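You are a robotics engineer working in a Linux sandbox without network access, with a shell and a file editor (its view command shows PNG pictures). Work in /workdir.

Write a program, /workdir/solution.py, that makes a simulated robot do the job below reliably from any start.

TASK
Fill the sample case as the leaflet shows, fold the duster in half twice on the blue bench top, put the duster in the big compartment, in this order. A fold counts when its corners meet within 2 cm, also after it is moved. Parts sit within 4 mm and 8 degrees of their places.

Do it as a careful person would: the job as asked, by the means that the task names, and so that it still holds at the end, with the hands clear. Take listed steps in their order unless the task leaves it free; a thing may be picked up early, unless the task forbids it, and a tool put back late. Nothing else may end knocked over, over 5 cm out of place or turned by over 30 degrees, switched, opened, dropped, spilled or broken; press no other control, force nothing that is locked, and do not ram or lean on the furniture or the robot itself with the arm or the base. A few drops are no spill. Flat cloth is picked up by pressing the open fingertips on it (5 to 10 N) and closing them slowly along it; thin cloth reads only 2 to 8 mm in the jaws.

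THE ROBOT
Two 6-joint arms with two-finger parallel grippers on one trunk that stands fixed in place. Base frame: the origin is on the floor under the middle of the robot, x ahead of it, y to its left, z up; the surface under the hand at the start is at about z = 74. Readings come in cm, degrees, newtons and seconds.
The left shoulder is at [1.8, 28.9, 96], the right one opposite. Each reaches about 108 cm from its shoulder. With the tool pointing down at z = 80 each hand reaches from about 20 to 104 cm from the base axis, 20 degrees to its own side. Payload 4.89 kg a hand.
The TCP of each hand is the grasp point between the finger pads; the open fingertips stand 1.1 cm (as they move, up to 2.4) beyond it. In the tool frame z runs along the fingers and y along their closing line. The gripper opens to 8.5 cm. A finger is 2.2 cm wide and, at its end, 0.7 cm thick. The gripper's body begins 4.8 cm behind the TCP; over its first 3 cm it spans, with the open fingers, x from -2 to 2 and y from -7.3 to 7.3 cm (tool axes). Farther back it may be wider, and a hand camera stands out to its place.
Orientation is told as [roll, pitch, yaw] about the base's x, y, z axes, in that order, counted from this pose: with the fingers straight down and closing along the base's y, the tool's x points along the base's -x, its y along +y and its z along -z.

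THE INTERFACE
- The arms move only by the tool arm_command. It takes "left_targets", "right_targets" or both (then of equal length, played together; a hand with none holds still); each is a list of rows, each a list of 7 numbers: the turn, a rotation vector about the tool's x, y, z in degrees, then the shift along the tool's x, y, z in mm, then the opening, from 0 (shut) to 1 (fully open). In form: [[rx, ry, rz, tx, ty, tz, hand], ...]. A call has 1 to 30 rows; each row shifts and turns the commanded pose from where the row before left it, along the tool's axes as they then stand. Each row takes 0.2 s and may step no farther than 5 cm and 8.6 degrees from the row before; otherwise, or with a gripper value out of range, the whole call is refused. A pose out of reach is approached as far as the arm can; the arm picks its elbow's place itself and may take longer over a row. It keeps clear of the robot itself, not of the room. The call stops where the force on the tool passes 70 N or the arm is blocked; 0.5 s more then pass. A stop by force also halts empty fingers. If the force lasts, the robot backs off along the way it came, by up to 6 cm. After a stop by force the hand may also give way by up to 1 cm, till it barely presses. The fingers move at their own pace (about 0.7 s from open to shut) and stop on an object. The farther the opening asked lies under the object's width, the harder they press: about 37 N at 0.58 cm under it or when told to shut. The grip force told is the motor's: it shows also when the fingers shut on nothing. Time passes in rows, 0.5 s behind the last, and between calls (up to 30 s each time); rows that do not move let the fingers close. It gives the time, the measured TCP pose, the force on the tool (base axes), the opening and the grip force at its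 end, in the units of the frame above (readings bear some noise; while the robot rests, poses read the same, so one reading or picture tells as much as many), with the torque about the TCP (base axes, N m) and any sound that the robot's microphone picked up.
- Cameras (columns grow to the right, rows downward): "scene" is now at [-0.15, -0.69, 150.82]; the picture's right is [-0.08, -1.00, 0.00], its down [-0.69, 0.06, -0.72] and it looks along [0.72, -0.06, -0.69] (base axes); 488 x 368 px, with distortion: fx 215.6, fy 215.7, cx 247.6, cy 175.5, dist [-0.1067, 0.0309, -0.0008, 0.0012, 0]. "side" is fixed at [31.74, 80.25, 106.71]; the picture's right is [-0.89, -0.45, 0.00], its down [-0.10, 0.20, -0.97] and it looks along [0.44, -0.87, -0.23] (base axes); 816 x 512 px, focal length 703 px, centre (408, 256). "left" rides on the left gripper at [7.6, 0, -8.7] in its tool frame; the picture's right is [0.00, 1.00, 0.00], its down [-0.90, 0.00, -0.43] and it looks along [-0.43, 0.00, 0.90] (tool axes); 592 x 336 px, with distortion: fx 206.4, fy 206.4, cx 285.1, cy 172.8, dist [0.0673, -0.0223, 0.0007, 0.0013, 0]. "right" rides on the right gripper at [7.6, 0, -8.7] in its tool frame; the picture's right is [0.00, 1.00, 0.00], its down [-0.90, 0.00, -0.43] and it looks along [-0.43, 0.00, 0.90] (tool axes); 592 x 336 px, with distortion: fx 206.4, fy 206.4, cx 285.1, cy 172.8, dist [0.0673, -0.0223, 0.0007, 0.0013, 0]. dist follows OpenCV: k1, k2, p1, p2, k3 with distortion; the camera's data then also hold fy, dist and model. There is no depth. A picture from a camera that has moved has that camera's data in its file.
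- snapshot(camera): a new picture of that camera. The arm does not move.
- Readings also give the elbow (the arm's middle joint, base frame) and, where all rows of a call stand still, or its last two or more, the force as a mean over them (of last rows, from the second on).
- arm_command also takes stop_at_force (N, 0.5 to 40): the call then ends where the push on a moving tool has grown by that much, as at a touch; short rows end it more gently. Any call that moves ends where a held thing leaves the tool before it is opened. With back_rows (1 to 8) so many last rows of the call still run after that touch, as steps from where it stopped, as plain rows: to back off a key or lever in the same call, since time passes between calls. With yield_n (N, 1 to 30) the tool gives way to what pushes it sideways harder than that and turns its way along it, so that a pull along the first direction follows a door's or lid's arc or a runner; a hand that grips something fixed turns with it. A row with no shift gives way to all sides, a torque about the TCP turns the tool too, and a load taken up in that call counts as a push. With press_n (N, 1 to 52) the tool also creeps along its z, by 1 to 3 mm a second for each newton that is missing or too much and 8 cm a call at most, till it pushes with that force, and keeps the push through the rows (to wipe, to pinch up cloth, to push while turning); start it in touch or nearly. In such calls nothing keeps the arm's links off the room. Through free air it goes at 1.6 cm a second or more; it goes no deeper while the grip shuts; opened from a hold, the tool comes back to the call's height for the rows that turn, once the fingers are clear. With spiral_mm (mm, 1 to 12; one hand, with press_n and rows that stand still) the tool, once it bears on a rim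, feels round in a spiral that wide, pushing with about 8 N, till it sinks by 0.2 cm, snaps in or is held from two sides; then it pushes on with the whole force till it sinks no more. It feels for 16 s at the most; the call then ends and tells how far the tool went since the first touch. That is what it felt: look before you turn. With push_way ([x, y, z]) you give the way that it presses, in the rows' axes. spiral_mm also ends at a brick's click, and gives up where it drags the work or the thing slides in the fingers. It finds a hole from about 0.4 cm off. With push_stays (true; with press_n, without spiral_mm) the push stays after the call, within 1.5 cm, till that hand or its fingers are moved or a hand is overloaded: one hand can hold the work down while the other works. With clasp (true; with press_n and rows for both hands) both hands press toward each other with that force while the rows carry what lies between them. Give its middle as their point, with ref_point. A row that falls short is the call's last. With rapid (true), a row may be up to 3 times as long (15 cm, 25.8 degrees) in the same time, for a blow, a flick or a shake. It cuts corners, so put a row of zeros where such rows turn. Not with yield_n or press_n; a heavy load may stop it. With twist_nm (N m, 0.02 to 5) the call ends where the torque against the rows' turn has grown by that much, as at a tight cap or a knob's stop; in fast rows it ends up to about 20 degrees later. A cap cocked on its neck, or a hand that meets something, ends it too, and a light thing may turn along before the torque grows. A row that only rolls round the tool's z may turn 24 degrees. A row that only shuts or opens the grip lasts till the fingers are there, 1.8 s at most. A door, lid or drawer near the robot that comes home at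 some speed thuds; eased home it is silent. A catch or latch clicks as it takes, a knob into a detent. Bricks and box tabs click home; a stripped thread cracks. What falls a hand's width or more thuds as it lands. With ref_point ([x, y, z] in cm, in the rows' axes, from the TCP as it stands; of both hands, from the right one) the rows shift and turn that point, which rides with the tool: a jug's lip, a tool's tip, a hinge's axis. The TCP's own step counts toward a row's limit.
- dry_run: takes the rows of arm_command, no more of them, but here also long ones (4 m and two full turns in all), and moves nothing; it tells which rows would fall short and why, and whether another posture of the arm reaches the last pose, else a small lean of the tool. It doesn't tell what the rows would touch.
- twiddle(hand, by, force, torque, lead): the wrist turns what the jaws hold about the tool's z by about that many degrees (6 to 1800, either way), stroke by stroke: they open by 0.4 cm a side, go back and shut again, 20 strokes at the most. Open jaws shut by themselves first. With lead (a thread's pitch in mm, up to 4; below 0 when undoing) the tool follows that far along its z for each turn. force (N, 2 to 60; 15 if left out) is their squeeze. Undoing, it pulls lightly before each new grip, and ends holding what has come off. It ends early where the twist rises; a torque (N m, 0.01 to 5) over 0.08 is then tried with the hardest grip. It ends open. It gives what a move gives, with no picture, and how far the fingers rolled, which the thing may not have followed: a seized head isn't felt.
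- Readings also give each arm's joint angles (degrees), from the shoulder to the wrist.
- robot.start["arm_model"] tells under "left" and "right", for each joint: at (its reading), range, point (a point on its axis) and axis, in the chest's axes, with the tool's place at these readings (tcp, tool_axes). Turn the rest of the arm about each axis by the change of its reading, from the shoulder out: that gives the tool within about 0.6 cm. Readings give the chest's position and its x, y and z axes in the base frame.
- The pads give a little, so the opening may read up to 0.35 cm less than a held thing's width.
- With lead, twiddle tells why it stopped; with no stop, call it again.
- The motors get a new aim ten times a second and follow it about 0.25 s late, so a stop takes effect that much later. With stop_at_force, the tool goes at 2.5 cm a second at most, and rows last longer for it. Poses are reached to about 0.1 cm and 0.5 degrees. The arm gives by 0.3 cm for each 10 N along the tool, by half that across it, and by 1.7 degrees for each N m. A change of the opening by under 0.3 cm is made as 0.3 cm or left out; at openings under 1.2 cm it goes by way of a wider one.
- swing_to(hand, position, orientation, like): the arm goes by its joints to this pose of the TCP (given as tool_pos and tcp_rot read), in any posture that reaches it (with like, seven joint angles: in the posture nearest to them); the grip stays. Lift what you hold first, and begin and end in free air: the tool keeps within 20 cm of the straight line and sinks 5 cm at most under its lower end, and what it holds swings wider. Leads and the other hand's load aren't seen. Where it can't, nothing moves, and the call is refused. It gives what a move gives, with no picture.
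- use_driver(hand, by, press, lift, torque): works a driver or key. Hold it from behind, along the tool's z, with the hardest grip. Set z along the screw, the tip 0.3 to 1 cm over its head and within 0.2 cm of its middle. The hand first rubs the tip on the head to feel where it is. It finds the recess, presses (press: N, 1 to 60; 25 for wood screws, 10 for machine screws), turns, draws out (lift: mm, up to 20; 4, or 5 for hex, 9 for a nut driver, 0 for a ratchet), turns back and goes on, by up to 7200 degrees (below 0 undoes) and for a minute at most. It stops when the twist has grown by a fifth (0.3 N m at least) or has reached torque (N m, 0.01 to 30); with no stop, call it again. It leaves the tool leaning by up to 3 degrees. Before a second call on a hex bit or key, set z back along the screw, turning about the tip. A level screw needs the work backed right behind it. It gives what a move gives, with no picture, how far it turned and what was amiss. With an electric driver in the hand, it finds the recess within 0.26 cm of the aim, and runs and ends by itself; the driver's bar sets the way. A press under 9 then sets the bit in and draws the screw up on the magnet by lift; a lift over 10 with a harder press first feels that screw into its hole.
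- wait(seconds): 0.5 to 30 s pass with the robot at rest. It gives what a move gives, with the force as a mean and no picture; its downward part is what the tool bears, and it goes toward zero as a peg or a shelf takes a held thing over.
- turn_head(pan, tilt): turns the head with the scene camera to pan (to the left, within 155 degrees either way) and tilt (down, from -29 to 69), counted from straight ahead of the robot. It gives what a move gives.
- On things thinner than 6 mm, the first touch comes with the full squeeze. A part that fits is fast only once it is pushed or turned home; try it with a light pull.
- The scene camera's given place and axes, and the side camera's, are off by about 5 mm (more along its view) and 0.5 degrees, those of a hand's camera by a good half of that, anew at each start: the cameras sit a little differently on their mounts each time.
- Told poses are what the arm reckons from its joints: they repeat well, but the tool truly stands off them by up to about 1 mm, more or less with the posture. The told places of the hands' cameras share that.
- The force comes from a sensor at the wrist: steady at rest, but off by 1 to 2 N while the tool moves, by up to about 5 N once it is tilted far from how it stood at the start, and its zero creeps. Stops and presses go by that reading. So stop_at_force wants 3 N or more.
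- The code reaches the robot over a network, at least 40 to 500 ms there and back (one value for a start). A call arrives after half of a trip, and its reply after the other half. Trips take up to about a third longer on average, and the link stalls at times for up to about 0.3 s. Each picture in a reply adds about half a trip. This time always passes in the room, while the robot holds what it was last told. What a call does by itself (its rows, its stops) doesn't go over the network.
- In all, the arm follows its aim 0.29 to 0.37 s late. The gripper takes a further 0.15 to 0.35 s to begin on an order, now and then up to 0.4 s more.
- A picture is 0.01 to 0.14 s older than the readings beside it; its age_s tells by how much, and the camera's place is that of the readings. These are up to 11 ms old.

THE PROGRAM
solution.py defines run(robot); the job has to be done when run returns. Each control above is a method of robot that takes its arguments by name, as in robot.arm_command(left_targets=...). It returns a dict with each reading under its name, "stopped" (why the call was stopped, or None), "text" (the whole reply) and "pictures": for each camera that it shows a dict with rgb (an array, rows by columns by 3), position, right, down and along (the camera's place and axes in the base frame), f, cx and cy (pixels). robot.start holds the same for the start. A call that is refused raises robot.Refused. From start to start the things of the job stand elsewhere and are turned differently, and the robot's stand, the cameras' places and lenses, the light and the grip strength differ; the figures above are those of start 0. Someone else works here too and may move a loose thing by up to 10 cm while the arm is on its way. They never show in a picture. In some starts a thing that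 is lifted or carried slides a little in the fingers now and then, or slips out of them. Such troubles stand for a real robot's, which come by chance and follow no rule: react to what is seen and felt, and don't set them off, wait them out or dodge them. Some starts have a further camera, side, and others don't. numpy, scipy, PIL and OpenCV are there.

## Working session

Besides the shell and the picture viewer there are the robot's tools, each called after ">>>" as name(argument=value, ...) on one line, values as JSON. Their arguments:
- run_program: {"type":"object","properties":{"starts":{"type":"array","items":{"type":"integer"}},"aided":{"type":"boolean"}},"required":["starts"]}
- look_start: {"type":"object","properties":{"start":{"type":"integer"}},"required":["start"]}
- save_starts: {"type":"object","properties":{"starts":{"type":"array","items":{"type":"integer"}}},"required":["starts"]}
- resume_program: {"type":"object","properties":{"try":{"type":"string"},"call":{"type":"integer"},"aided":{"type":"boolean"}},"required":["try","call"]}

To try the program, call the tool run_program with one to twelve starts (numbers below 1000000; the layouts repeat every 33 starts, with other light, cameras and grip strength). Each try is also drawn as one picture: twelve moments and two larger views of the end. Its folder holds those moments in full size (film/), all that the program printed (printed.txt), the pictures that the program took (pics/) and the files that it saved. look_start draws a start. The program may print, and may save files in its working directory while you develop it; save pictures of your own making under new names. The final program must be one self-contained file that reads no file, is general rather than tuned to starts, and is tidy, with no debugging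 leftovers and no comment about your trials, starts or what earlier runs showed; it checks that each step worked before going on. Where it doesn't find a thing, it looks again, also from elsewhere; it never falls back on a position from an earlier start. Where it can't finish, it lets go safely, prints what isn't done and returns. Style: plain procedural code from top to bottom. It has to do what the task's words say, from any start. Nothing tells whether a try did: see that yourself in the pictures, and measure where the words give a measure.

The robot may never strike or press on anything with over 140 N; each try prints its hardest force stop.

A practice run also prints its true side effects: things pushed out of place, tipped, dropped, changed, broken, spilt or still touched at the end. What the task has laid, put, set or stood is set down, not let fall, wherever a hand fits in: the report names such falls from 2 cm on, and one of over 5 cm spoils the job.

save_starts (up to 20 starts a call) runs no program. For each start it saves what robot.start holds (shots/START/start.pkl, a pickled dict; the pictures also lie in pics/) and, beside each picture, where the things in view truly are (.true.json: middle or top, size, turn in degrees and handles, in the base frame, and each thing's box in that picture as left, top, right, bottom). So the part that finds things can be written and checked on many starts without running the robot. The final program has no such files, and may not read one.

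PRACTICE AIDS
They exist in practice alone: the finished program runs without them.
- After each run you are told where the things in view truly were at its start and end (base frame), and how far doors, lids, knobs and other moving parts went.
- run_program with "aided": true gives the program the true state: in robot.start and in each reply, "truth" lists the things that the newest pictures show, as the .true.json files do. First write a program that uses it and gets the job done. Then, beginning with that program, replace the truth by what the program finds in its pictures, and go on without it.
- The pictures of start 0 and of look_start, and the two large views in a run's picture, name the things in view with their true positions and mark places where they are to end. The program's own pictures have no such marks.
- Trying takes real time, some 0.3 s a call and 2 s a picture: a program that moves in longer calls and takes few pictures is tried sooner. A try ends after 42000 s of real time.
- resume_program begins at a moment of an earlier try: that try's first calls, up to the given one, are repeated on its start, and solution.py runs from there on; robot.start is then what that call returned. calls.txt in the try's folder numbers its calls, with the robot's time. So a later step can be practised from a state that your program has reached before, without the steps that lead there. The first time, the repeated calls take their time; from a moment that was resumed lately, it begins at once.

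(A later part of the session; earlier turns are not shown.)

>>> run_program(starts=[2,4,6,7,8,9,10,16,17,18,20,25], aided=true)

```text
start 2: the program ran to its end; ended at 378 s after 143 calls; force stops 0; side effects: none; picture: runs/017_start2/film.png
truly, at the start (base frame, cm): sample case middle [87.3, -7.3, 75.1], turned 86.0 degrees; neon sample middle [102.3, -33.7, 74.8], turned -157.0 degrees; neon sample middle [91.8, -44.4, 74.8], turned 137.0 degrees; neon sample middle [71.9, -55.5, 74.8], turned 111.0 degrees; neon sample middle [71.1, -45.5, 74.8], turned 117.0 degrees; neon sample middle [91.0, -29.2, 74.8], turned 125.0 degrees; neon sample middle [80.5, -53.0, 74.8], turned 9.0 degrees; neon sample middle [82.9, -40.4, 74.8], turned -3.0 degrees; neon sample middle [68.9, -40.0, 74.8], turned -103.0 degrees; remote middle [87.6, -53.2, 74.8], turned 86.0 degrees; battery pack middle [81.1, -31.3, 75.1], turned -103.0 degrees; duster middle [81.3, 24.0, 75.8], its own corners [[74.3, 30.8, 76.3], [80.1, 27.3, 74.1], [90.6, 23.6, 74.5], [74.4, 30.2, 74.9]], 21% lying open; blue bench top top [99.0, 0.0, 74.0], turned -90.0 degrees; big compartment top [93.0, -11.7, 74.5], turned 86.0 degrees
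truly, at the end (base frame, cm): sample case middle [87.3, -7.3, 75.1], turned 86.0 degrees; neon sample middle [102.3, -33.7, 74.8], turned -157.0 degrees; neon sample middle [91.8, -44.4, 74.8], turned 137.0 degrees; neon sample middle [71.9, -55.5, 74.8], turned 111.0 degrees; neon sample middle [71.1, -45.5, 74.8], turned 117.0 degrees; neon sample middle [91.0, -29.2, 74.8], turned 125.0 degrees; neon sample middle [80.5, -53.0, 74.8], turned 9.0 degrees; neon sample middle [82.9, -40.4, 74.8], turned -3.0 degrees; neon sample middle [68.9, -40.0, 74.8], turned -103.0 degrees; remote middle [87.6, -53.2, 74.8], turned 86.0 degrees; battery pack middle [81.1, -31.3, 75.1], turned -103.0 degrees; duster middle [92.7, -11.9, 75.3], its own corners [[86.6, -18.8, 74.6], [85.7, -17.7, 74.8], [85.7, -18.5, 74.6], [86.5, -18.9, 75.6]], 24% lying open; blue bench top top [99.0, 0.0, 74.0], turned -90.0 degrees; big compartment top [93.0, -11.7, 74.5], turned 86.0 degrees; leaflet middle [122.3, -17.5, 87.3], turned -87.0 degrees

start 4: the program ran to its end; ended at 521 s after 269 calls; force stops 0; side effects: sc cloth is still touched; picture: runs/017_start4/film.png
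truly, at the start (base frame, cm): sample case middle [79.9, 1.5, 75.1], turned 82.0 degrees; neon sample middle [79.0, -20.0, 74.8], turned -79.0 degrees; neon sample middle [65.3, -30.4, 74.8], turned -87.0 degrees; neon sample middle [72.6, -25.0, 74.8], turned 96.0 degrees; neon sample middle [77.4, -42.8, 74.8], turned -88.0 degrees; neon sample middle [64.5, -39.6, 74.8], turned -57.0 degrees; neon sample middle [73.6, -33.4, 74.8], turned 157.0 degrees; neon sample middle [95.9, -20.1, 74.8], turned 42.0 degrees; neon sample middle [63.5, -23.4, 74.8], turned 179.0 degrees; remote middle [86.8, -33.4, 74.8], turned -107.0 degrees; battery pack middle [103.0, -29.0, 75.1], turned -63.0 degrees; duster middle [77.2, 32.3, 75.7], its own corners [[69.1, 39.5, 75.6], [76.3, 36.0, 74.1], [87.4, 28.3, 74.6], [77.7, 42.0, 74.1]], 27% lying open; blue bench top top [94.0, 10.0, 74.0], turned -90.0 degrees; big compartment top [85.3, -3.3, 74.5], turned 82.0 degrees
truly, at the end (base frame, cm): sample case middle [79.9, 1.5, 75.1], turned 82.0 degrees; neon sample middle [79.0, -20.0, 74.8], turned -79.0 degrees; neon sample middle [65.3, -30.4, 74.8], turned -87.0 degrees; neon sample middle [72.6, -25.0, 74.8], turned 96.0 degrees; neon sample middle [77.4, -42.8, 74.8], turned -88.0 degrees; neon sample middle [64.5, -39.6, 74.8], turned -57.0 degrees; neon sample middle [73.6, -33.4, 74.8], turned 157.0 degrees; neon sample middle [95.9, -20.1, 74.8], turned 42.0 degrees; neon sample middle [63.5, -23.4, 74.8], turned 179.0 degrees; remote middle [86.8, -33.4, 74.8], turned -107.0 degrees; battery pack middle [103.0, -29.0, 75.1], turned -63.0 degrees; duster middle [67.2, 37.6, 75.4], its own corners [[66.1, 43.3, 77.1], [55.6, 41.6, 75.8], [68.7, 22.5, 82.1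], [56.8, 34.9, 74.2]], 32% lying open; blue bench top top [94.0, 10.0, 74.0], turned -90.0 degrees; big compartment top [85.3, -3.3, 74.5], turned 82.0 degrees

start 6: the program ran to its end; ended at 316 s after 139 calls; force stops 0; side effects: none; picture: runs/017_start6/film.png
truly, at the start (base frame, cm): sample case middle [79.7, 0.2, 75.1], turned -98.0 degrees; neon sample middle [70.3, -44.2, 74.8], turned -16.0 degrees; neon sample middle [88.5, -40.1, 74.8], turned -172.0 degrees; neon sample middle [67.4, -20.3, 74.8], turned -95.0 degrees; neon sample middle [74.8, -28.1, 74.8], turned -2.0 degrees; neon sample middle [62.9, -40.2, 74.8], turned -39.0 degrees; neon sample middle [61.9, -27.8, 74.8], turned 156.0 degrees; neon sample middle [88.8, -25.1, 74.8], turned 128.0 degrees; neon sample middle [67.7, -31.2, 74.8], turned 163.0 degrees; remote middle [77.8, -42.4, 74.8], turned -135.0 degrees; battery pack middle [98.5, -20.8, 75.1], turned -133.0 degrees; duster middle [84.2, 28.3, 76.4], its own corners [[79.2, 38.2, 75.2], [83.5, 30.0, 74.1], [92.1, 28.2, 74.1], [80.4, 35.7, 76.0]], 20% lying open; blue bench top top [94.0, 10.0, 74.0], turned -90.0 degrees; big compartment top [74.3, 5.0, 74.5], turned -98.0 degrees
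truly, at the end (base frame, cm): sample case middle [79.7, 0.2, 75.1], turned -98.0 degrees; neon sample middle [70.3, -44.2, 74.8], turned -16.0 degrees; neon sample middle [88.5, -40.1, 74.8], turned -172.0 degrees; neon sample middle [67.4, -20.3, 74.8], turned -95.0 degrees; neon sample middle [74.8, -28.1, 74.8], turned -2.0 degrees; neon sample middle [62.9, -40.2, 74.8], turned -39.0 degrees; neon sample middle [61.9, -27.8, 74.8], turned 156.0 degrees; neon sample middle [88.8, -25.1, 74.8], turned 128.0 degrees; neon sample middle [67.7, -31.2, 74.8], turned 163.0 degrees; remote middle [77.8, -42.4, 74.8], turned -135.0 degrees; battery pack middle [98.5, -20.8, 75.1], turned -133.0 degrees; duster middle [72.8, 5.7, 75.4], its own corners [[66.4, 11.6, 76.1], [67.0, 11.7, 76.9], [69.7, 13.3, 74.6], [67.8, 12.8, 74.6]], 23% lying open; blue bench top top [94.0, 10.0, 74.0], turned -90.0 degrees; big compartment top [74.3, 5.0, 74.5], turned -98.0 degrees; leaflet middle [115.6, -2.3, 87.3], turned -90.0 degrees

start 7: the program ran to its end; ended at 522 s after 221 calls; force stops 0; side effects: none; picture: runs/017_start7/film.png
truly, at the start (base frame, cm): sample case middle [80.0, -8.9, 75.1], turned 107.0 degrees; neon sample middle [96.4, -42.1, 74.8], turned -30.0 degrees; neon sample middle [62.4, -32.9, 74.8], turned 162.0 degrees; neon sample middle [88.6, -55.9, 74.8], turned 107.0 degrees; neon sample middle [70.6, -40.1, 74.8], turned -109.0 degrees; neon sample middle [79.6, -45.7, 74.8], turned -98.0 degrees; neon sample middle [89.6, -41.1, 74.8], turned -164.0 degrees; neon sample middle [78.7, -52.9, 74.8], turned 11.0 degrees; neon sample middle [68.1, -55.3, 74.8], turned -171.0 degrees; remote middle [81.8, -35.6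, 74.8], turned -4.0 degrees; battery pack middle [69.9, -46.4, 75.1], turned -44.0 degrees; duster middle [81.5, 26.0, 75.7], its own corners [[75.8, 35.0, 76.0], [80.5, 27.7, 74.1], [90.8, 21.4, 74.7], [82.2, 34.7, 74.1]], 24% lying open; blue bench top top [94.0, 0.0, 74.0], turned -90.0 degrees; big compartment top [86.9, -11.0, 74.5], turned 107.0 degrees
truly, at the end (base frame, cm): sample case middle [80.0, -8.9, 75.1], turned 107.0 degrees; neon sample middle [96.4, -42.1, 74.8], turned -30.0 degrees; neon sample middle [62.4, -32.9, 74.8], turned 162.0 degrees; neon sample middle [88.6, -55.9, 74.8], turned 107.0 degrees; neon sample middle [70.6, -40.1, 74.8], turned -109.0 degrees; neon sample middle [79.6, -45.7, 74.8], turned -98.0 degrees; neon sample middle [89.6, -41.1, 74.8], turned -164.0 degrees; neon sample middle [78.7, -52.9, 74.8], turned 11.0 degrees; neon sample middle [68.1, -55.3, 74.8], turned -171.0 degrees; remote middle [81.8, -35.6, 74.8], turned -4.0 degrees; battery pack middle [69.9, -46.4, 75.1], turned -44.0 degrees; duster middle [70.2, 22.0, 75.3], its own corners [[75.6, 22.0, 78.3], [71.5, 27.2, 74.2], [60.4, 13.8, 74.2], [68.9, 31.2, 74.1]], 30% lying open; blue bench top top [94.0, 0.0, 74.0], turned -90.0 degrees; big compartment top [86.9, -11.0, 74.5], turned 107.0 degrees

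start 8: the program ran to its end; ended at 320 s after 149 calls; force stops 0; side effects: none; picture: runs/017_start8/film.png
truly, at the start (base frame, cm): sample case middle [79.2, -2.4, 75.1], turned 7.0 degrees; neon sample middle [71.1, -49.6, 74.8], turned -83.0 degrees; neon sample middle [67.8, -36.2, 74.8], turned 76.0 degrees; neon sample middle [68.9, -26.3, 74.8], turned -85.0 degrees; neon sample middle [84.6, -30.9, 74.8], turned 6.0 degrees; neon sample middle [72.0, -41.1, 74.8], turned -102.0 degrees; neon sample middle [92.9, -46.0, 74.8], turned -71.0 degrees; neon sample middle [83.0, -42.5, 74.8], turned 57.0 degrees; neon sample middle [77.6, -32.8, 74.8], turned -113.0 degrees; remote middle [92.5, -25.5, 74.8], turned 105.0 degrees; battery pack middle [83.9, -50.3, 75.1], turned 43.0 degrees; duster middle [79.2, 26.8, 75.8], its own corners [[70.8, 33.6, 75.2], [78.2, 31.3, 74.1], [86.0, 28.4, 74.1], [72.0, 32.1, 75.5]], 19% lying open; blue bench top top [94.0, 5.0, 74.0], turned -90.0 degrees; big compartment top [76.0, -8.9, 74.5], turned 7.0 degrees
truly, at the end (base frame, cm): sample case middle [79.2, -2.4, 75.1], turned 7.0 degrees; neon sample middle [71.1, -49.6, 74.8], turned -83.0 degrees; neon sample middle [67.8, -36.2, 74.8], turned 76.0 degrees; neon sample middle [68.9, -26.3, 74.8], turned -85.0 degrees; neon sample middle [84.6, -30.9, 74.8], turned 6.0 degrees; neon sample middle [72.0, -41.1, 74.8], turned -102.0 degrees; neon sample middle [92.9, -46.0, 74.8], turned -71.0 degrees; neon sample middle [83.0, -42.5, 74.8], turned 57.0 degrees; neon sample middle [77.6, -32.8, 74.8], turned -113.0 degrees; remote middle [92.5, -25.5, 74.8], turned 105.0 degrees; battery pack middle [83.9, -50.3, 75.1],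 turned 43.0 degrees; duster middle [74.0, -9.3, 75.2], its own corners [[67.0, -3.7, 74.7], [67.6, -4.0, 75.3], [68.5, -3.1, 75.0], [68.4, -3.2, 75.1]], 21% lying open; blue bench top top [94.0, 5.0, 74.0], turned -90.0 degrees; big compartment top [76.0, -8.9, 74.5], turned 7.0 degrees; leaflet middle [113.2, -19.4, 87.3], turned -84.0 degrees

start 9: the program ran to its end; ended at 521 s after 267 calls; force stops 0; side effects: sc cloth is still touched; picture: runs/017_start9/film.png
truly, at the start (base frame, cm): sample case middle [82.2, 0.7, 75.1], turned -91.0 degrees; neon sample middle [75.7, -24.8, 74.8], turned 7.0 degrees; neon sample middle [66.3, -45.3, 74.8], turned 176.0 degrees; neon sample middle [75.2, -40.6, 74.8], turned -144.0 degrees; neon sample middle [61.9, -50.4, 74.8], turned 179.0 degrees; neon sample middle [80.1, -49.2, 74.8], turned 79.0 degrees; neon sample middle [65.2, -24.2, 74.8], turned 57.0 degrees; neon sample middle [94.0, -47.8, 74.8], turned 108.0 degrees; neon sample middle [67.5, -32.6, 74.8], turned -106.0 degrees; remote middle [96.4, -31.5, 74.8], turned 67.0 degrees; battery pack middle [88.5, -19.8, 75.1], turned -175.0 degrees; duster middle [82.9, 25.2, 75.7], its own corners [[76.9, 32.6, 76.3], [81.6, 28.3, 74.1], [95.3, 20.2, 74.1], [80.9, 33.0, 76.2]], 27% lying open; blue bench top top [94.0, 5.0, 74.0], turned -90.0 degrees; big compartment top [76.2, 4.8, 74.5], turned -91.0 degrees
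truly, at the end (base frame, cm): sample case middle [82.2, 0.7, 75.1], turned -91.0 degrees; neon sample middle [75.7, -24.8, 74.8], turned 7.0 degrees; neon sample middle [66.3, -45.3, 74.8], turned 176.0 degrees; neon sample middle [75.2, -40.6, 74.8], turned -144.0 degrees; neon sample middle [61.9, -50.4, 74.8], turned 179.0 degrees; neon sample middle [80.1, -49.2, 74.8], turned 79.0 degrees; neon sample middle [65.2, -24.2, 74.8], turned 57.0 degrees; neon sample middle [94.0, -47.8, 74.8], turned 108.0 degrees; neon sample middle [67.5, -32.6, 74.8], turned -106.0 degrees; remote middle [96.4, -31.5, 74.8], turned 67.0 degrees; battery pack middle [88.5, -19.8, 75.1], turned -175.0 degrees; duster middle [65.4, 29.5, 76.1], its own corners [[52.8, 36.3, 72.5], [54.1, 37.9, 73.9], [66.1, 18.8, 74.2], [63.8, 19.8, 74.2]], 29% lying open; blue bench top top [94.0, 5.0, 74.0], turned -90.0 degrees; big compartment top [76.2, 4.8, 74.5], turned -91.0 degrees

start 10: the program ran to its end; ended at 319 s after 135 calls; force stops 0; side effects: none; picture: runs/017_start10/film.png
truly, at the start (base frame, cm): sample case middle [86.1, -5.6, 75.1], turned -87.0 degrees; neon sample middle [81.1, -37.0, 74.8], turned 3.0 degrees; neon sample middle [74.5, -29.3, 74.8], turned 143.0 degrees; neon sample middle [105.0, -43.7, 74.8], turned 102.0 degrees; neon sample middle [80.2, -46.9, 74.8], turned 172.0 degrees; neon sample middle [96.2, -49.7, 74.8], turned -110.0 degrees; neon sample middle [86.3, -38.8, 74.8], turned -169.0 degrees; neon sample middle [86.7, -26.7, 74.8], turned -49.0 degrees; neon sample middle [68.8, -43.1, 74.8], turned -159.0 degrees; remote middle [96.3, -30.4, 74.8], turned -8.0 degrees; battery pack middle [88.8, -55.8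, 75.1], turned 116.0 degrees; duster middle [87.9, 20.2, 75.7], its own corners [[81.9, 27.6, 76.3], [86.6, 23.4, 74.1], [100.3, 15.3, 74.1], [85.9, 28.0, 76.2]], 27% lying open; blue bench top top [99.0, 0.0, 74.0], turned -90.0 degrees; big compartment top [80.0, -1.9, 74.5], turned -87.0 degrees
truly, at the end (base frame, cm): sample case middle [86.1, -5.6, 75.1], turned -87.0 degrees; neon sample middle [81.1, -37.0, 74.8], turned 3.0 degrees; neon sample middle [74.5, -29.3, 74.8], turned 143.0 degrees; neon sample middle [105.0, -43.7, 74.8], turned 102.0 degrees; neon sample middle [80.2, -46.9, 74.8], turned 172.0 degrees; neon sample middle [96.2, -49.7, 74.8], turned -110.0 degrees; neon sample middle [86.3, -38.8, 74.8], turned -169.0 degrees; neon sample middle [86.7, -26.7, 74.8], turned -49.0 degrees; neon sample middle [68.8, -43.1, 74.8], turned -159.0 degrees; remote middle [96.3, -30.4, 74.8], turned -8.0 degrees; battery pack middle [88.8, -55.8, 75.1], turned 116.0 degrees; duster middle [78.1, -3.1, 75.5], its own corners [[71.4, 2.8, 74.6], [71.6, 4.0, 75.0], [72.6, 1.6, 74.6], [72.9, 2.6, 76.6]], 25% lying open; blue bench top top [99.0, 0.0, 74.0], turned -90.0 degrees; big compartment top [80.0, -1.9, 74.5], turned -87.0 degrees; leaflet middle [119.9, -15.9, 87.3], turned -95.0 degrees

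start 16: the program ran to its end; ended at 520 s after 273 calls; force stops 0; side effects: sc cloth is still touched; picture: runs/017_start16/film.png
truly, at the start (base frame, cm): sample case middle [82.3, -21.3, 75.1], turned 87.0 degrees; neon sample middle [80.1, -47.1, 74.8], turned -72.0 degrees; neon sample middle [65.8, -50.7, 74.8], turned -97.0 degrees; neon sample middle [95.7, -53.1, 74.8], turned 79.0 degrees; neon sample middle [79.6, -53.6, 74.8], turned -59.0 degrees; neon sample middle [78.7, -60.6, 74.8], turned 93.0 degrees; neon sample middle [96.3, -62.5, 74.8], turned 142.0 degrees; neon sample middle [84.9, -40.9, 74.8], turned -108.0 degrees; neon sample middle [70.6, -42.5, 74.8], turned -71.0 degrees; remote middle [97.2, -44.3, 74.8], turned -87.0 degrees; battery pack middle [65.8, -60.6, 75.1], turned -128.0 degrees; duster middle [79.3, 15.8, 75.9], its own corners [[72.5, 21.6, 76.4], [78.9, 19.2, 74.1], [88.8, 15.8, 74.1], [75.2, 18.8, 77.0]], 20% lying open; blue bench top top [94.0, -10.0, 74.0], turned -90.0 degrees; big compartment top [88.1, -25.6, 74.5], turned 87.0 degrees
truly, at the end (base frame, cm): sample case middle [82.3, -21.3, 75.1], turned 87.0 degrees; neon sample middle [80.1, -47.1, 74.8], turned -72.0 degrees; neon sample middle [65.8, -50.7, 74.8], turned -97.0 degrees; neon sample middle [95.7, -53.1, 74.8], turned 79.0 degrees; neon sample middle [79.6, -53.6, 74.8], turned -59.0 degrees; neon sample middle [78.7, -60.6, 74.8], turned 93.0 degrees; neon sample middle [96.3, -62.5, 74.8], turned 142.0 degrees; neon sample middle [84.9, -40.9, 74.8], turned -108.0 degrees; neon sample middle [70.6, -42.5, 74.8], turned -71.0 degrees; remote middle [97.2, -44.3, 74.8], turned -87.0 degrees; battery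 pack middle [65.8, -60.6, 75.1], turned -128.0 degrees; duster middle [69.8, 12.7, 74.6], its own corners [[55.8, -1.6, 78.1], [56.7, 27.2, 77.6], [79.6, 27.0, 75.2], [80.8, -1.0, 77.0]], 88% lying open; blue bench top top [94.0, -10.0, 74.0], turned -90.0 degrees; big compartment top [88.1, -25.6, 74.5], turned 87.0 degrees

start 17: the program ran to its end; ended at 361 s after 167 calls; force stops 0; side effects: none; picture: runs/017_start17/film.png
truly, at the start (base frame, cm): sample case middle [82.2, -0.5, 75.1], turned 93.0 degrees; neon sample middle [92.5, -24.3, 74.8], turned -58.0 degrees; neon sample middle [70.3, -45.9, 74.8], turned -56.0 degrees; neon sample middle [71.4, -27.9, 74.8], turned -47.0 degrees; neon sample middle [78.9, -31.1, 74.8], turned -171.0 degrees; neon sample middle [69.0, -19.3, 74.8], turned -107.0 degrees; neon sample middle [85.9, -46.0, 74.8], turned 88.0 degrees; neon sample middle [80.9, -40.6, 74.8], turned -88.0 degrees; neon sample middle [82.6, -22.3, 74.8], turned 125.0 degrees; remote middle [93.4, -34.2, 74.8], turned -55.0 degrees; battery pack middle [103.0, -20.1, 75.1], turned -51.0 degrees; duster middle [88.6, 32.0, 75.8], its own corners [[80.0, 37.7, 74.8], [88.0, 36.0, 74.1], [99.7, 33.8, 74.4], [81.5, 37.3, 75.5]], 21% lying open; blue bench top top [99.0, 10.0, 74.0], turned -90.0 degrees; big compartment top [88.4, -4.2, 74.5], turned 93.0 degrees
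truly, at the end (base frame, cm): sample case middle [82.2, -0.5, 75.1], turned 93.0 degrees; neon sample middle [92.5, -24.3, 74.8], turned -58.0 degrees; neon sample middle [70.3, -45.9, 74.8], turned -56.0 degrees; neon sample middle [71.4, -27.9, 74.8], turned -47.0 degrees; neon sample middle [78.9, -31.1, 74.8], turned -171.0 degrees; neon sample middle [69.0, -19.3, 74.8], turned -107.0 degrees; neon sample middle [85.9, -46.0, 74.8], turned 88.0 degrees; neon sample middle [80.9, -40.6, 74.8], turned -88.0 degrees; neon sample middle [82.6, -22.3, 74.8], turned 125.0 degrees; remote middle [93.4, -34.2, 74.8], turned -55.0 degrees; battery pack middle [103.0, -20.1, 75.1], turned -51.0 degrees; duster middle [85.7, -1.0, 75.6], its own corners [[76.8, -3.1, 75.4], [80.0, -3.5, 74.6], [77.3, -4.3, 76.1], [77.2, -3.9, 76.0]], 23% lying open; blue bench top top [99.0, 10.0, 74.0], turned -90.0 degrees; big compartment top [88.4, -4.2, 74.5], turned 93.0 degrees; leaflet middle [119.1, -4.4, 87.3], turned -86.0 degrees

start 18: the program ran to its end; ended at 367 s after 163 calls; force stops 0; side effects: none; picture: runs/017_start18/film.png
truly, at the start (base frame, cm): sample case middle [80.9, -7.4, 75.1], turned -93.0 degrees; neon sample middle [80.9, -34.5, 74.8], turned -97.0 degrees; neon sample middle [69.0, -33.2, 74.8], turned 55.0 degrees; neon sample middle [65.9, -27.6, 74.8], turned -93.0 degrees; neon sample middle [78.3, -31.0, 74.8], turned 94.0 degrees; neon sample middle [73.8, -46.2, 74.8], turned -62.0 degrees; neon sample middle [73.6, -40.3, 74.8], turned -81.0 degrees; neon sample middle [83.5, -38.9, 74.8], turned 90.0 degrees; neon sample middle [63.9, -40.5, 74.8], turned 68.0 degrees; remote middle [104.7, -37.0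, 74.8], turned -145.0 degrees; battery pack middle [88.8, -31.2, 75.1], turned -161.0 degrees; duster middle [81.7, 28.1, 76.2], its own corners [[76.3, 36.5, 76.5], [82.4, 32.1, 74.1], [92.0, 23.4, 74.1], [79.5, 34.5, 77.9]], 21% lying open; blue bench top top [94.0, 5.0, 74.0], turned -90.0 degrees; big compartment top [75.1, -3.1, 74.5], turned -93.0 degrees
truly, at the end (base frame, cm): sample case middle [80.9, -7.4, 75.1], turned -93.0 degrees; neon sample middle [80.9, -34.5, 74.8], turned -97.0 degrees; neon sample middle [69.0, -33.2, 74.8], turned 55.0 degrees; neon sample middle [65.9, -27.6, 74.8], turned -93.0 degrees; neon sample middle [78.3, -31.0, 74.8], turned 94.0 degrees; neon sample middle [73.8, -46.2, 74.8], turned -62.0 degrees; neon sample middle [73.6, -40.3, 74.8], turned -81.0 degrees; neon sample middle [83.5, -38.9, 74.8], turned 90.0 degrees; neon sample middle [63.9, -40.5, 74.8], turned 68.0 degrees; remote middle [104.7, -37.0, 74.8], turned -145.0 degrees; battery pack middle [88.8, -31.2, 75.1], turned -161.0 degrees; duster middle [73.3, -2.9, 75.4], its own corners [[66.5, -9.4, 75.9], [66.4, -8.9, 75.2], [67.5, -9.3, 74.6], [67.7, -9.9, 76.4]], 23% lying open; blue bench top top [94.0, 5.0, 74.0], turned -90.0 degrees; big compartment top [75.1, -3.1, 74.5], turned -93.0 degrees; leaflet middle [112.5, -8.0, 87.3], turned -87.0 degrees

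start 20: the program ran to its end; ended at 359 s after 148 calls; force stops 0; side effects: none; picture: runs/017_start20/film.png
truly, at the start (base frame, cm): sample case middle [80.4, -29.0, 75.1], turned -89.0 degrees; neon sample middle [88.8, -74.4, 74.8], turned -93.0 degrees; neon sample middle [66.7, -76.5, 74.8], turned -91.0 degrees; neon sample middle [77.1, -62.3, 74.8], turned 44.0 degrees; neon sample middle [68.5, -63.1, 74.8], turned 54.0 degrees; neon sample middle [66.8, -47.3, 74.8], turned -72.0 degrees; neon sample middle [85.5, -66.6, 74.8], turned 23.0 degrees; neon sample middle [76.7, -54.7, 74.8], turned -86.0 degrees; neon sample middle [62.2, -61.8, 74.8], turned 1.0 degrees; remote middle [95.6, -52.9, 74.8], turned -114.0 degrees; battery pack middle [99.0, -61.4, 75.1], turned 155.0 degrees; duster middle [76.4, 4.1, 75.7], its own corners [[69.4, 11.2, 75.6], [75.1, 6.9, 74.1], [87.8, 3.4, 74.6], [71.8, 8.8, 76.1]], 21% lying open; blue bench top top [94.0, -20.0, 74.0], turned -90.0 degrees; big compartment top [74.3, -25.1, 74.5], turned -89.0 degrees
truly, at the end (base frame, cm): sample case middle [80.4, -29.0, 75.1], turned -89.0 degrees; neon sample middle [88.8, -74.4, 74.8], turned -93.0 degrees; neon sample middle [66.7, -76.5, 74.8], turned -91.0 degrees; neon sample middle [77.1, -62.3, 74.8], turned 44.0 degrees; neon sample middle [68.5, -63.1, 74.8], turned 54.0 degrees; neon sample middle [66.8, -47.3, 74.8], turned -72.0 degrees; neon sample middle [85.5, -66.6, 74.8], turned 23.0 degrees; neon sample middle [76.7, -54.7, 74.8], turned -86.0 degrees; neon sample middle [62.2, -61.8, 74.8], turned 1.0 degrees; remote middle [95.6, -52.9, 74.8], turned -114.0 degrees; battery pack middle [99.0, -61.4,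 75.1], turned 155.0 degrees; duster middle [72.3, -24.7, 75.5], its own corners [[67.1, -18.7, 74.6], [65.9, -18.8, 75.5], [66.4, -18.3, 75.9], [68.4, -18.4, 74.6]], 21% lying open; blue bench top top [94.0, -20.0, 74.0], turned -90.0 degrees; big compartment top [74.3, -25.1, 74.5], turned -89.0 degrees; neon gull middle [64.2, 78.5, 74.8], turned -91.0 degrees; neon gull middle [70.5, 78.5, 74.8], turned -90.0 degrees

start 25: the program ran to its end; ended at 328 s after 145 calls; force stops 0; side effects: none; picture: runs/017_start25/film.png
truly, at the start (base frame, cm): sample case middle [81.0, -5.0, 75.1], turned 175.0 degrees; neon sample middle [98.3, -43.0, 74.8], turned 1.0 degrees; neon sample middle [71.9, -38.7, 74.8], turned 144.0 degrees; neon sample middle [95.6, -29.3, 74.8], turned -159.0 degrees; neon sample middle [104.1, -17.4, 74.8], turned -157.0 degrees; neon sample middle [67.3, -49.8, 74.8], turned 131.0 degrees; neon sample middle [82.2, -39.6, 74.8], turned -107.0 degrees; neon sample middle [91.7, -41.3, 74.8], turned -177.0 degrees; neon sample middle [76.4, -54.7, 74.8], turned 16.0 degrees; remote middle [84.1, -31.0, 74.8], turned 51.0 degrees; battery pack middle [87.6, -49.3, 75.1], turned -6.0 degrees; duster middle [91.8, 30.0, 76.0], its own corners [[83.3, 36.5, 75.4], [91.4, 33.7, 74.1], [101.4, 31.6, 74.1], [86.4, 36.6, 74.8]], 20% lying open; blue bench top top [99.0, 5.0, 74.0], turned -90.0 degrees; big compartment top [85.5, 0.6, 74.5], turned 175.0 degrees
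truly, at the end (base frame, cm): sample case middle [81.0, -5.0, 75.1], turned 175.0 degrees; neon sample middle [98.3, -43.0, 74.8], turned 1.0 degrees; neon sample middle [71.9, -38.7, 74.8], turned 144.0 degrees; neon sample middle [95.6, -29.3, 74.8], turned -159.0 degrees; neon sample middle [104.1, -17.4, 74.8], turned -157.0 degrees; neon sample middle [67.3, -49.8, 74.8], turned 131.0 degrees; neon sample middle [82.2, -39.6, 74.8], turned -107.0 degrees; neon sample middle [91.7, -41.3, 74.8], turned -177.0 degrees; neon sample middle [76.4, -54.7, 74.8], turned 16.0 degrees; remote middle [84.1, -31.0, 74.8], turned 51.0 degrees; battery pack middle [87.6, -49.3, 75.1], turned -6.0 degrees; duster middle [84.8, 0.4, 75.2], its own corners [[78.1, -5.5, 74.7], [78.5, -4.9, 74.9], [78.0, -5.1, 76.2], [78.5, -6.2, 75.0]], 24% lying open; blue bench top top [99.0, 5.0, 74.0], turned -90.0 degrees; big compartment top [85.5, 0.6, 74.5], turned 175.0 degrees; leaflet middle [123.0, -13.6, 87.3], turned -92.0 degrees
```

```bash
cd /workdir && cat tl.py && for s in 2 4 6 7 8 9 10 16 17 18 20 25; do echo "--- $s"; grep -a "==\|insets\|stopped" runs/017_start$s/log.txt | grep -av "== box\|attempt" | cut -c1-120; done
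```

```text
import sys,re
for r in sys.argv[1:]:
    out=[]
    for l in open(f'runs/{r}/log.txt'):
        w=l.split()
        if l.startswith('zone'): out.append('[%s %s front %s %s]'%(w[1],w[2],w[3],l[l.index('{'):].strip()))
        elif l.startswith('== attempt'): out.append('\n  A%s/%s'%(w[2],w[3]))
        elif l.startswith('== box'): out.append('box'+re.findall(r'\[.*?\]',l)[1].replace(' ','')+w[-1])
        elif l.startswith('=='): out.append(' '.join(w[1:]))
        elif w[0] in('pinched','taken'): out.append(w[0][0]+w[1]+'('+','.join(re.findall(r'gap ([\d.]+)',l))+')')
        elif w[0]=='side': out.append('side' if w[1]=='True' else '')
        elif w[0]=='brought': out.append(''.join('!' for g in re.findall(r'gap ([\d.]+)',l) if float(g)<0.04))
        elif w[0]=='look': out.append('L'+w[1][1:])
        elif w[0]=='excess': out.append('e%.1f'%float(w[-1]))
        elif w[0]=='tail': out.append('d%.1f'%float(w[-1]))
        elif w[0]=='edge': out.append('edge'+''.join(w[1:]))
        elif w[0]=='below' and w[1][0]!='#': out.append('below')
        elif w[0]=='slid': out.append('slid')
        elif w[0]=='released': out.append('R'+w[1][1:])
        elif w[0]=='taut': out.append('taut%.1f/%.1f'%(float(w[1]),float(w[3])))
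        elif w[0]=='stopped:': out.append('STOP '+' '.join(w[4:14]))
    print(r,' '.join(o for o in out if o))
--- 2
== spread True
   insets [3.18, 3.32] 1.8
== fold 0 True
== fit [29.77, 14.52, 14.65] [29.2, 29.4, 0.36, 0.4, 29.4, 29.2]
   insets [3.49, 4.29] 2.2
== fold 1 True
== fit [15.34, 14.8, 14.79] [1.58, 0.71, 0.81, 0.54, 1.2, 1.06]
== stow True
== fit [16.25, 14.53, 14.39] [1.42, 0.89, 0.8, 0.14, 0.95, 1.44]
--- 4
== spread True
   insets [3.46, 3.64] 1.8
== fold 0 True
== fit [29.79, 14.66, 14.55] [29.11, 29.3, 0.36, 0.22, 29.4, 29.0]
   insets [2.59, 3.46] 2.2
== fold 1 True
== fit [15.46, 14.64, 14.79] [0.58, 0.22, 0.51, 0.36, 0.4, 0.3]
== stow False
== fit [15.36, 12.6, 13.52] [0.92, 0.28, 0.82, 0.36, 0.41, 0.6]
== stow False
== spread False
--- 6
== spread True
   insets [3.37, 2.71] 1.8
== fold 0 True
== fit [30.11, 15.0, 14.64] [0.71, 0.78, 28.1, 29.21, 28.6, 28.7]
   insets [2.68, 3.21] 2.2
== fold 1 True
== fit [15.96, 14.88, 14.64] [0.36, 0.76, 1.61, 0.73, 1.49, 0.91]
== stow True
== fit [16.92, 14.28, 12.84] [0.61, 1.96, 3.14, 1.84, 3.71, 1.36]
--- 7
== spread True
   insets [3.93, 2.78] 1.8
== fold 0 True
== fit [30.33, 15.02, 14.76] [0.91, 1.21, 28.11, 29.18, 28.05, 29.22]
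== fold 1 False
== fit [14.88, 29.28, 29.88] [0.9, 0.98, 28.01, 28.9, 28.0, 28.9]
== fold 1 False
   stopped: stopped in row 9 (right hand): the held thing left the tool
brought #205 t 479.6 real 3967 l [58.6, 36.8, 99.5, -93.4, 6.6, -39.9] F [-2.3, -3.1, -1.9] gap 0.24 r [58.4, 9.5, 100.2
== spread False
== spread False
--- 8
== spread True
   insets [2.93, 2.72] 1.8
== fold 0 True
== fit [30.14, 14.77, 14.71] [1.0, 0.28, 28.61, 28.81, 28.6, 28.8]
   insets [3.38, 2.47] 2.2
== fold 1 True
== fit [15.23, 14.88, 14.01] [0.67, 0.4, 1.55, 1.42, 1.14, 1.7]
== stow True
== fit [15.97, 12.98, 12.11] [0.67, 0.14, 1.27, 1.49, 1.62, 1.13]
--- 9
== spread True
== spread True
   insets [3.98, 3.54] 1.8
== fold 0 True
== fit [29.76, 14.64, 14.64] [0.36, 0.22, 29.3, 29.5, 29.6, 29.2]
   insets [2.63, 3.18] 2.2
== fold 1 True
== fit [15.12, 14.7, 15.05] [0.4, 0.2, 0.36, 0.54, 0.36, 0.54]
== stow False
== fit [15.02, 12.85, 13.33] [0.81, 0.22, 1.02, 0.32, 0.22, 0.98]
== stow False
--- 10
== spread True
   insets [1.89, 1.94] 1.8
== fold 0 True
== fit [30.45, 15.09, 14.97] [29.01, 29.01, 1.8, 1.8, 29.69, 28.42]
   insets [3.07, 2.6] 2.2
== fold 1 True
== fit [16.2, 15.03, 15.16] [1.79, 1.26, 2.28, 1.72, 0.63, 2.67]
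== stow True
== fit [17.15, 13.93, 14.23] [1.22, 1.04, 2.6, 1.51, 1.7, 1.91]
--- 16
== spread True
== fold 0 False
== fold 0 False
== spread True
== fold 0 False
== spread True
--- 17
== spread True
   insets [2.81, 3.63] 1.8
== fold 0 True
== fit [30.03, 14.65, 14.55] [0.61, 0.6, 29.23, 28.71, 29.31, 28.63]
   insets [2.64, 3.59] 2.2
== fold 1 True
== fit [15.17, 14.98, 15.14] [0.91, 0.22, 0.57, 0.5, 0.71, 0.54]
== stow True
== fit [16.92, 12.77, 15.08] [3.22, 0.41, 2.82, 0.89, 1.3, 2.83]
--- 18
== spread True
   insets [2.79, 3.36] 1.8
== fold 0 True
== fit [29.7, 14.55, 14.43] [29.51, 28.8, 0.3, 0.57, 29.21, 29.1]
   insets [2.86, 3.26] 2.2
== fold 1 True
== fit [15.0, 14.64, 14.76] [0.2, 0.57, 0.22, 0.54, 0.22, 0.36]
== stow True
== fit [16.36, 13.41, 14.24] [0.51, 0.63, 1.17, 1.3, 1.0, 1.64]
--- 20
== spread True
   insets [3.31, 2.93] 1.8
== fold 0 True
== fit [29.9, 14.54, 14.52] [29.5, 29.41, 0.32, 0.45, 29.8, 29.1]
   insets [3.25, 2.14] 2.2
== fold 1 True
== fit [15.17, 14.82, 14.77] [0.22, 0.22, 0.22, 0.36, 0.2, 0.2]
== stow True
== fit [16.5, 13.4, 12.34] [1.2, 2.0, 0.71, 1.33, 0.81, 2.53]
--- 25
== spread True
   insets [3.87, 4.16] 1.8
== fold 0 True
== fit [29.9, 14.67, 14.67] [29.0, 29.21, 0.41, 0.36, 29.4, 28.8]
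   insets [2.58, 3.13] 2.2
== fold 1 True
== fit [15.58, 14.89, 15.04] [1.04, 1.7, 0.61, 0.89, 0.95, 1.49]
== stow True
== fit [17.66, 13.21, 14.35] [0.72, 1.21, 0.54, 0.81, 0.41, 1.3]
```

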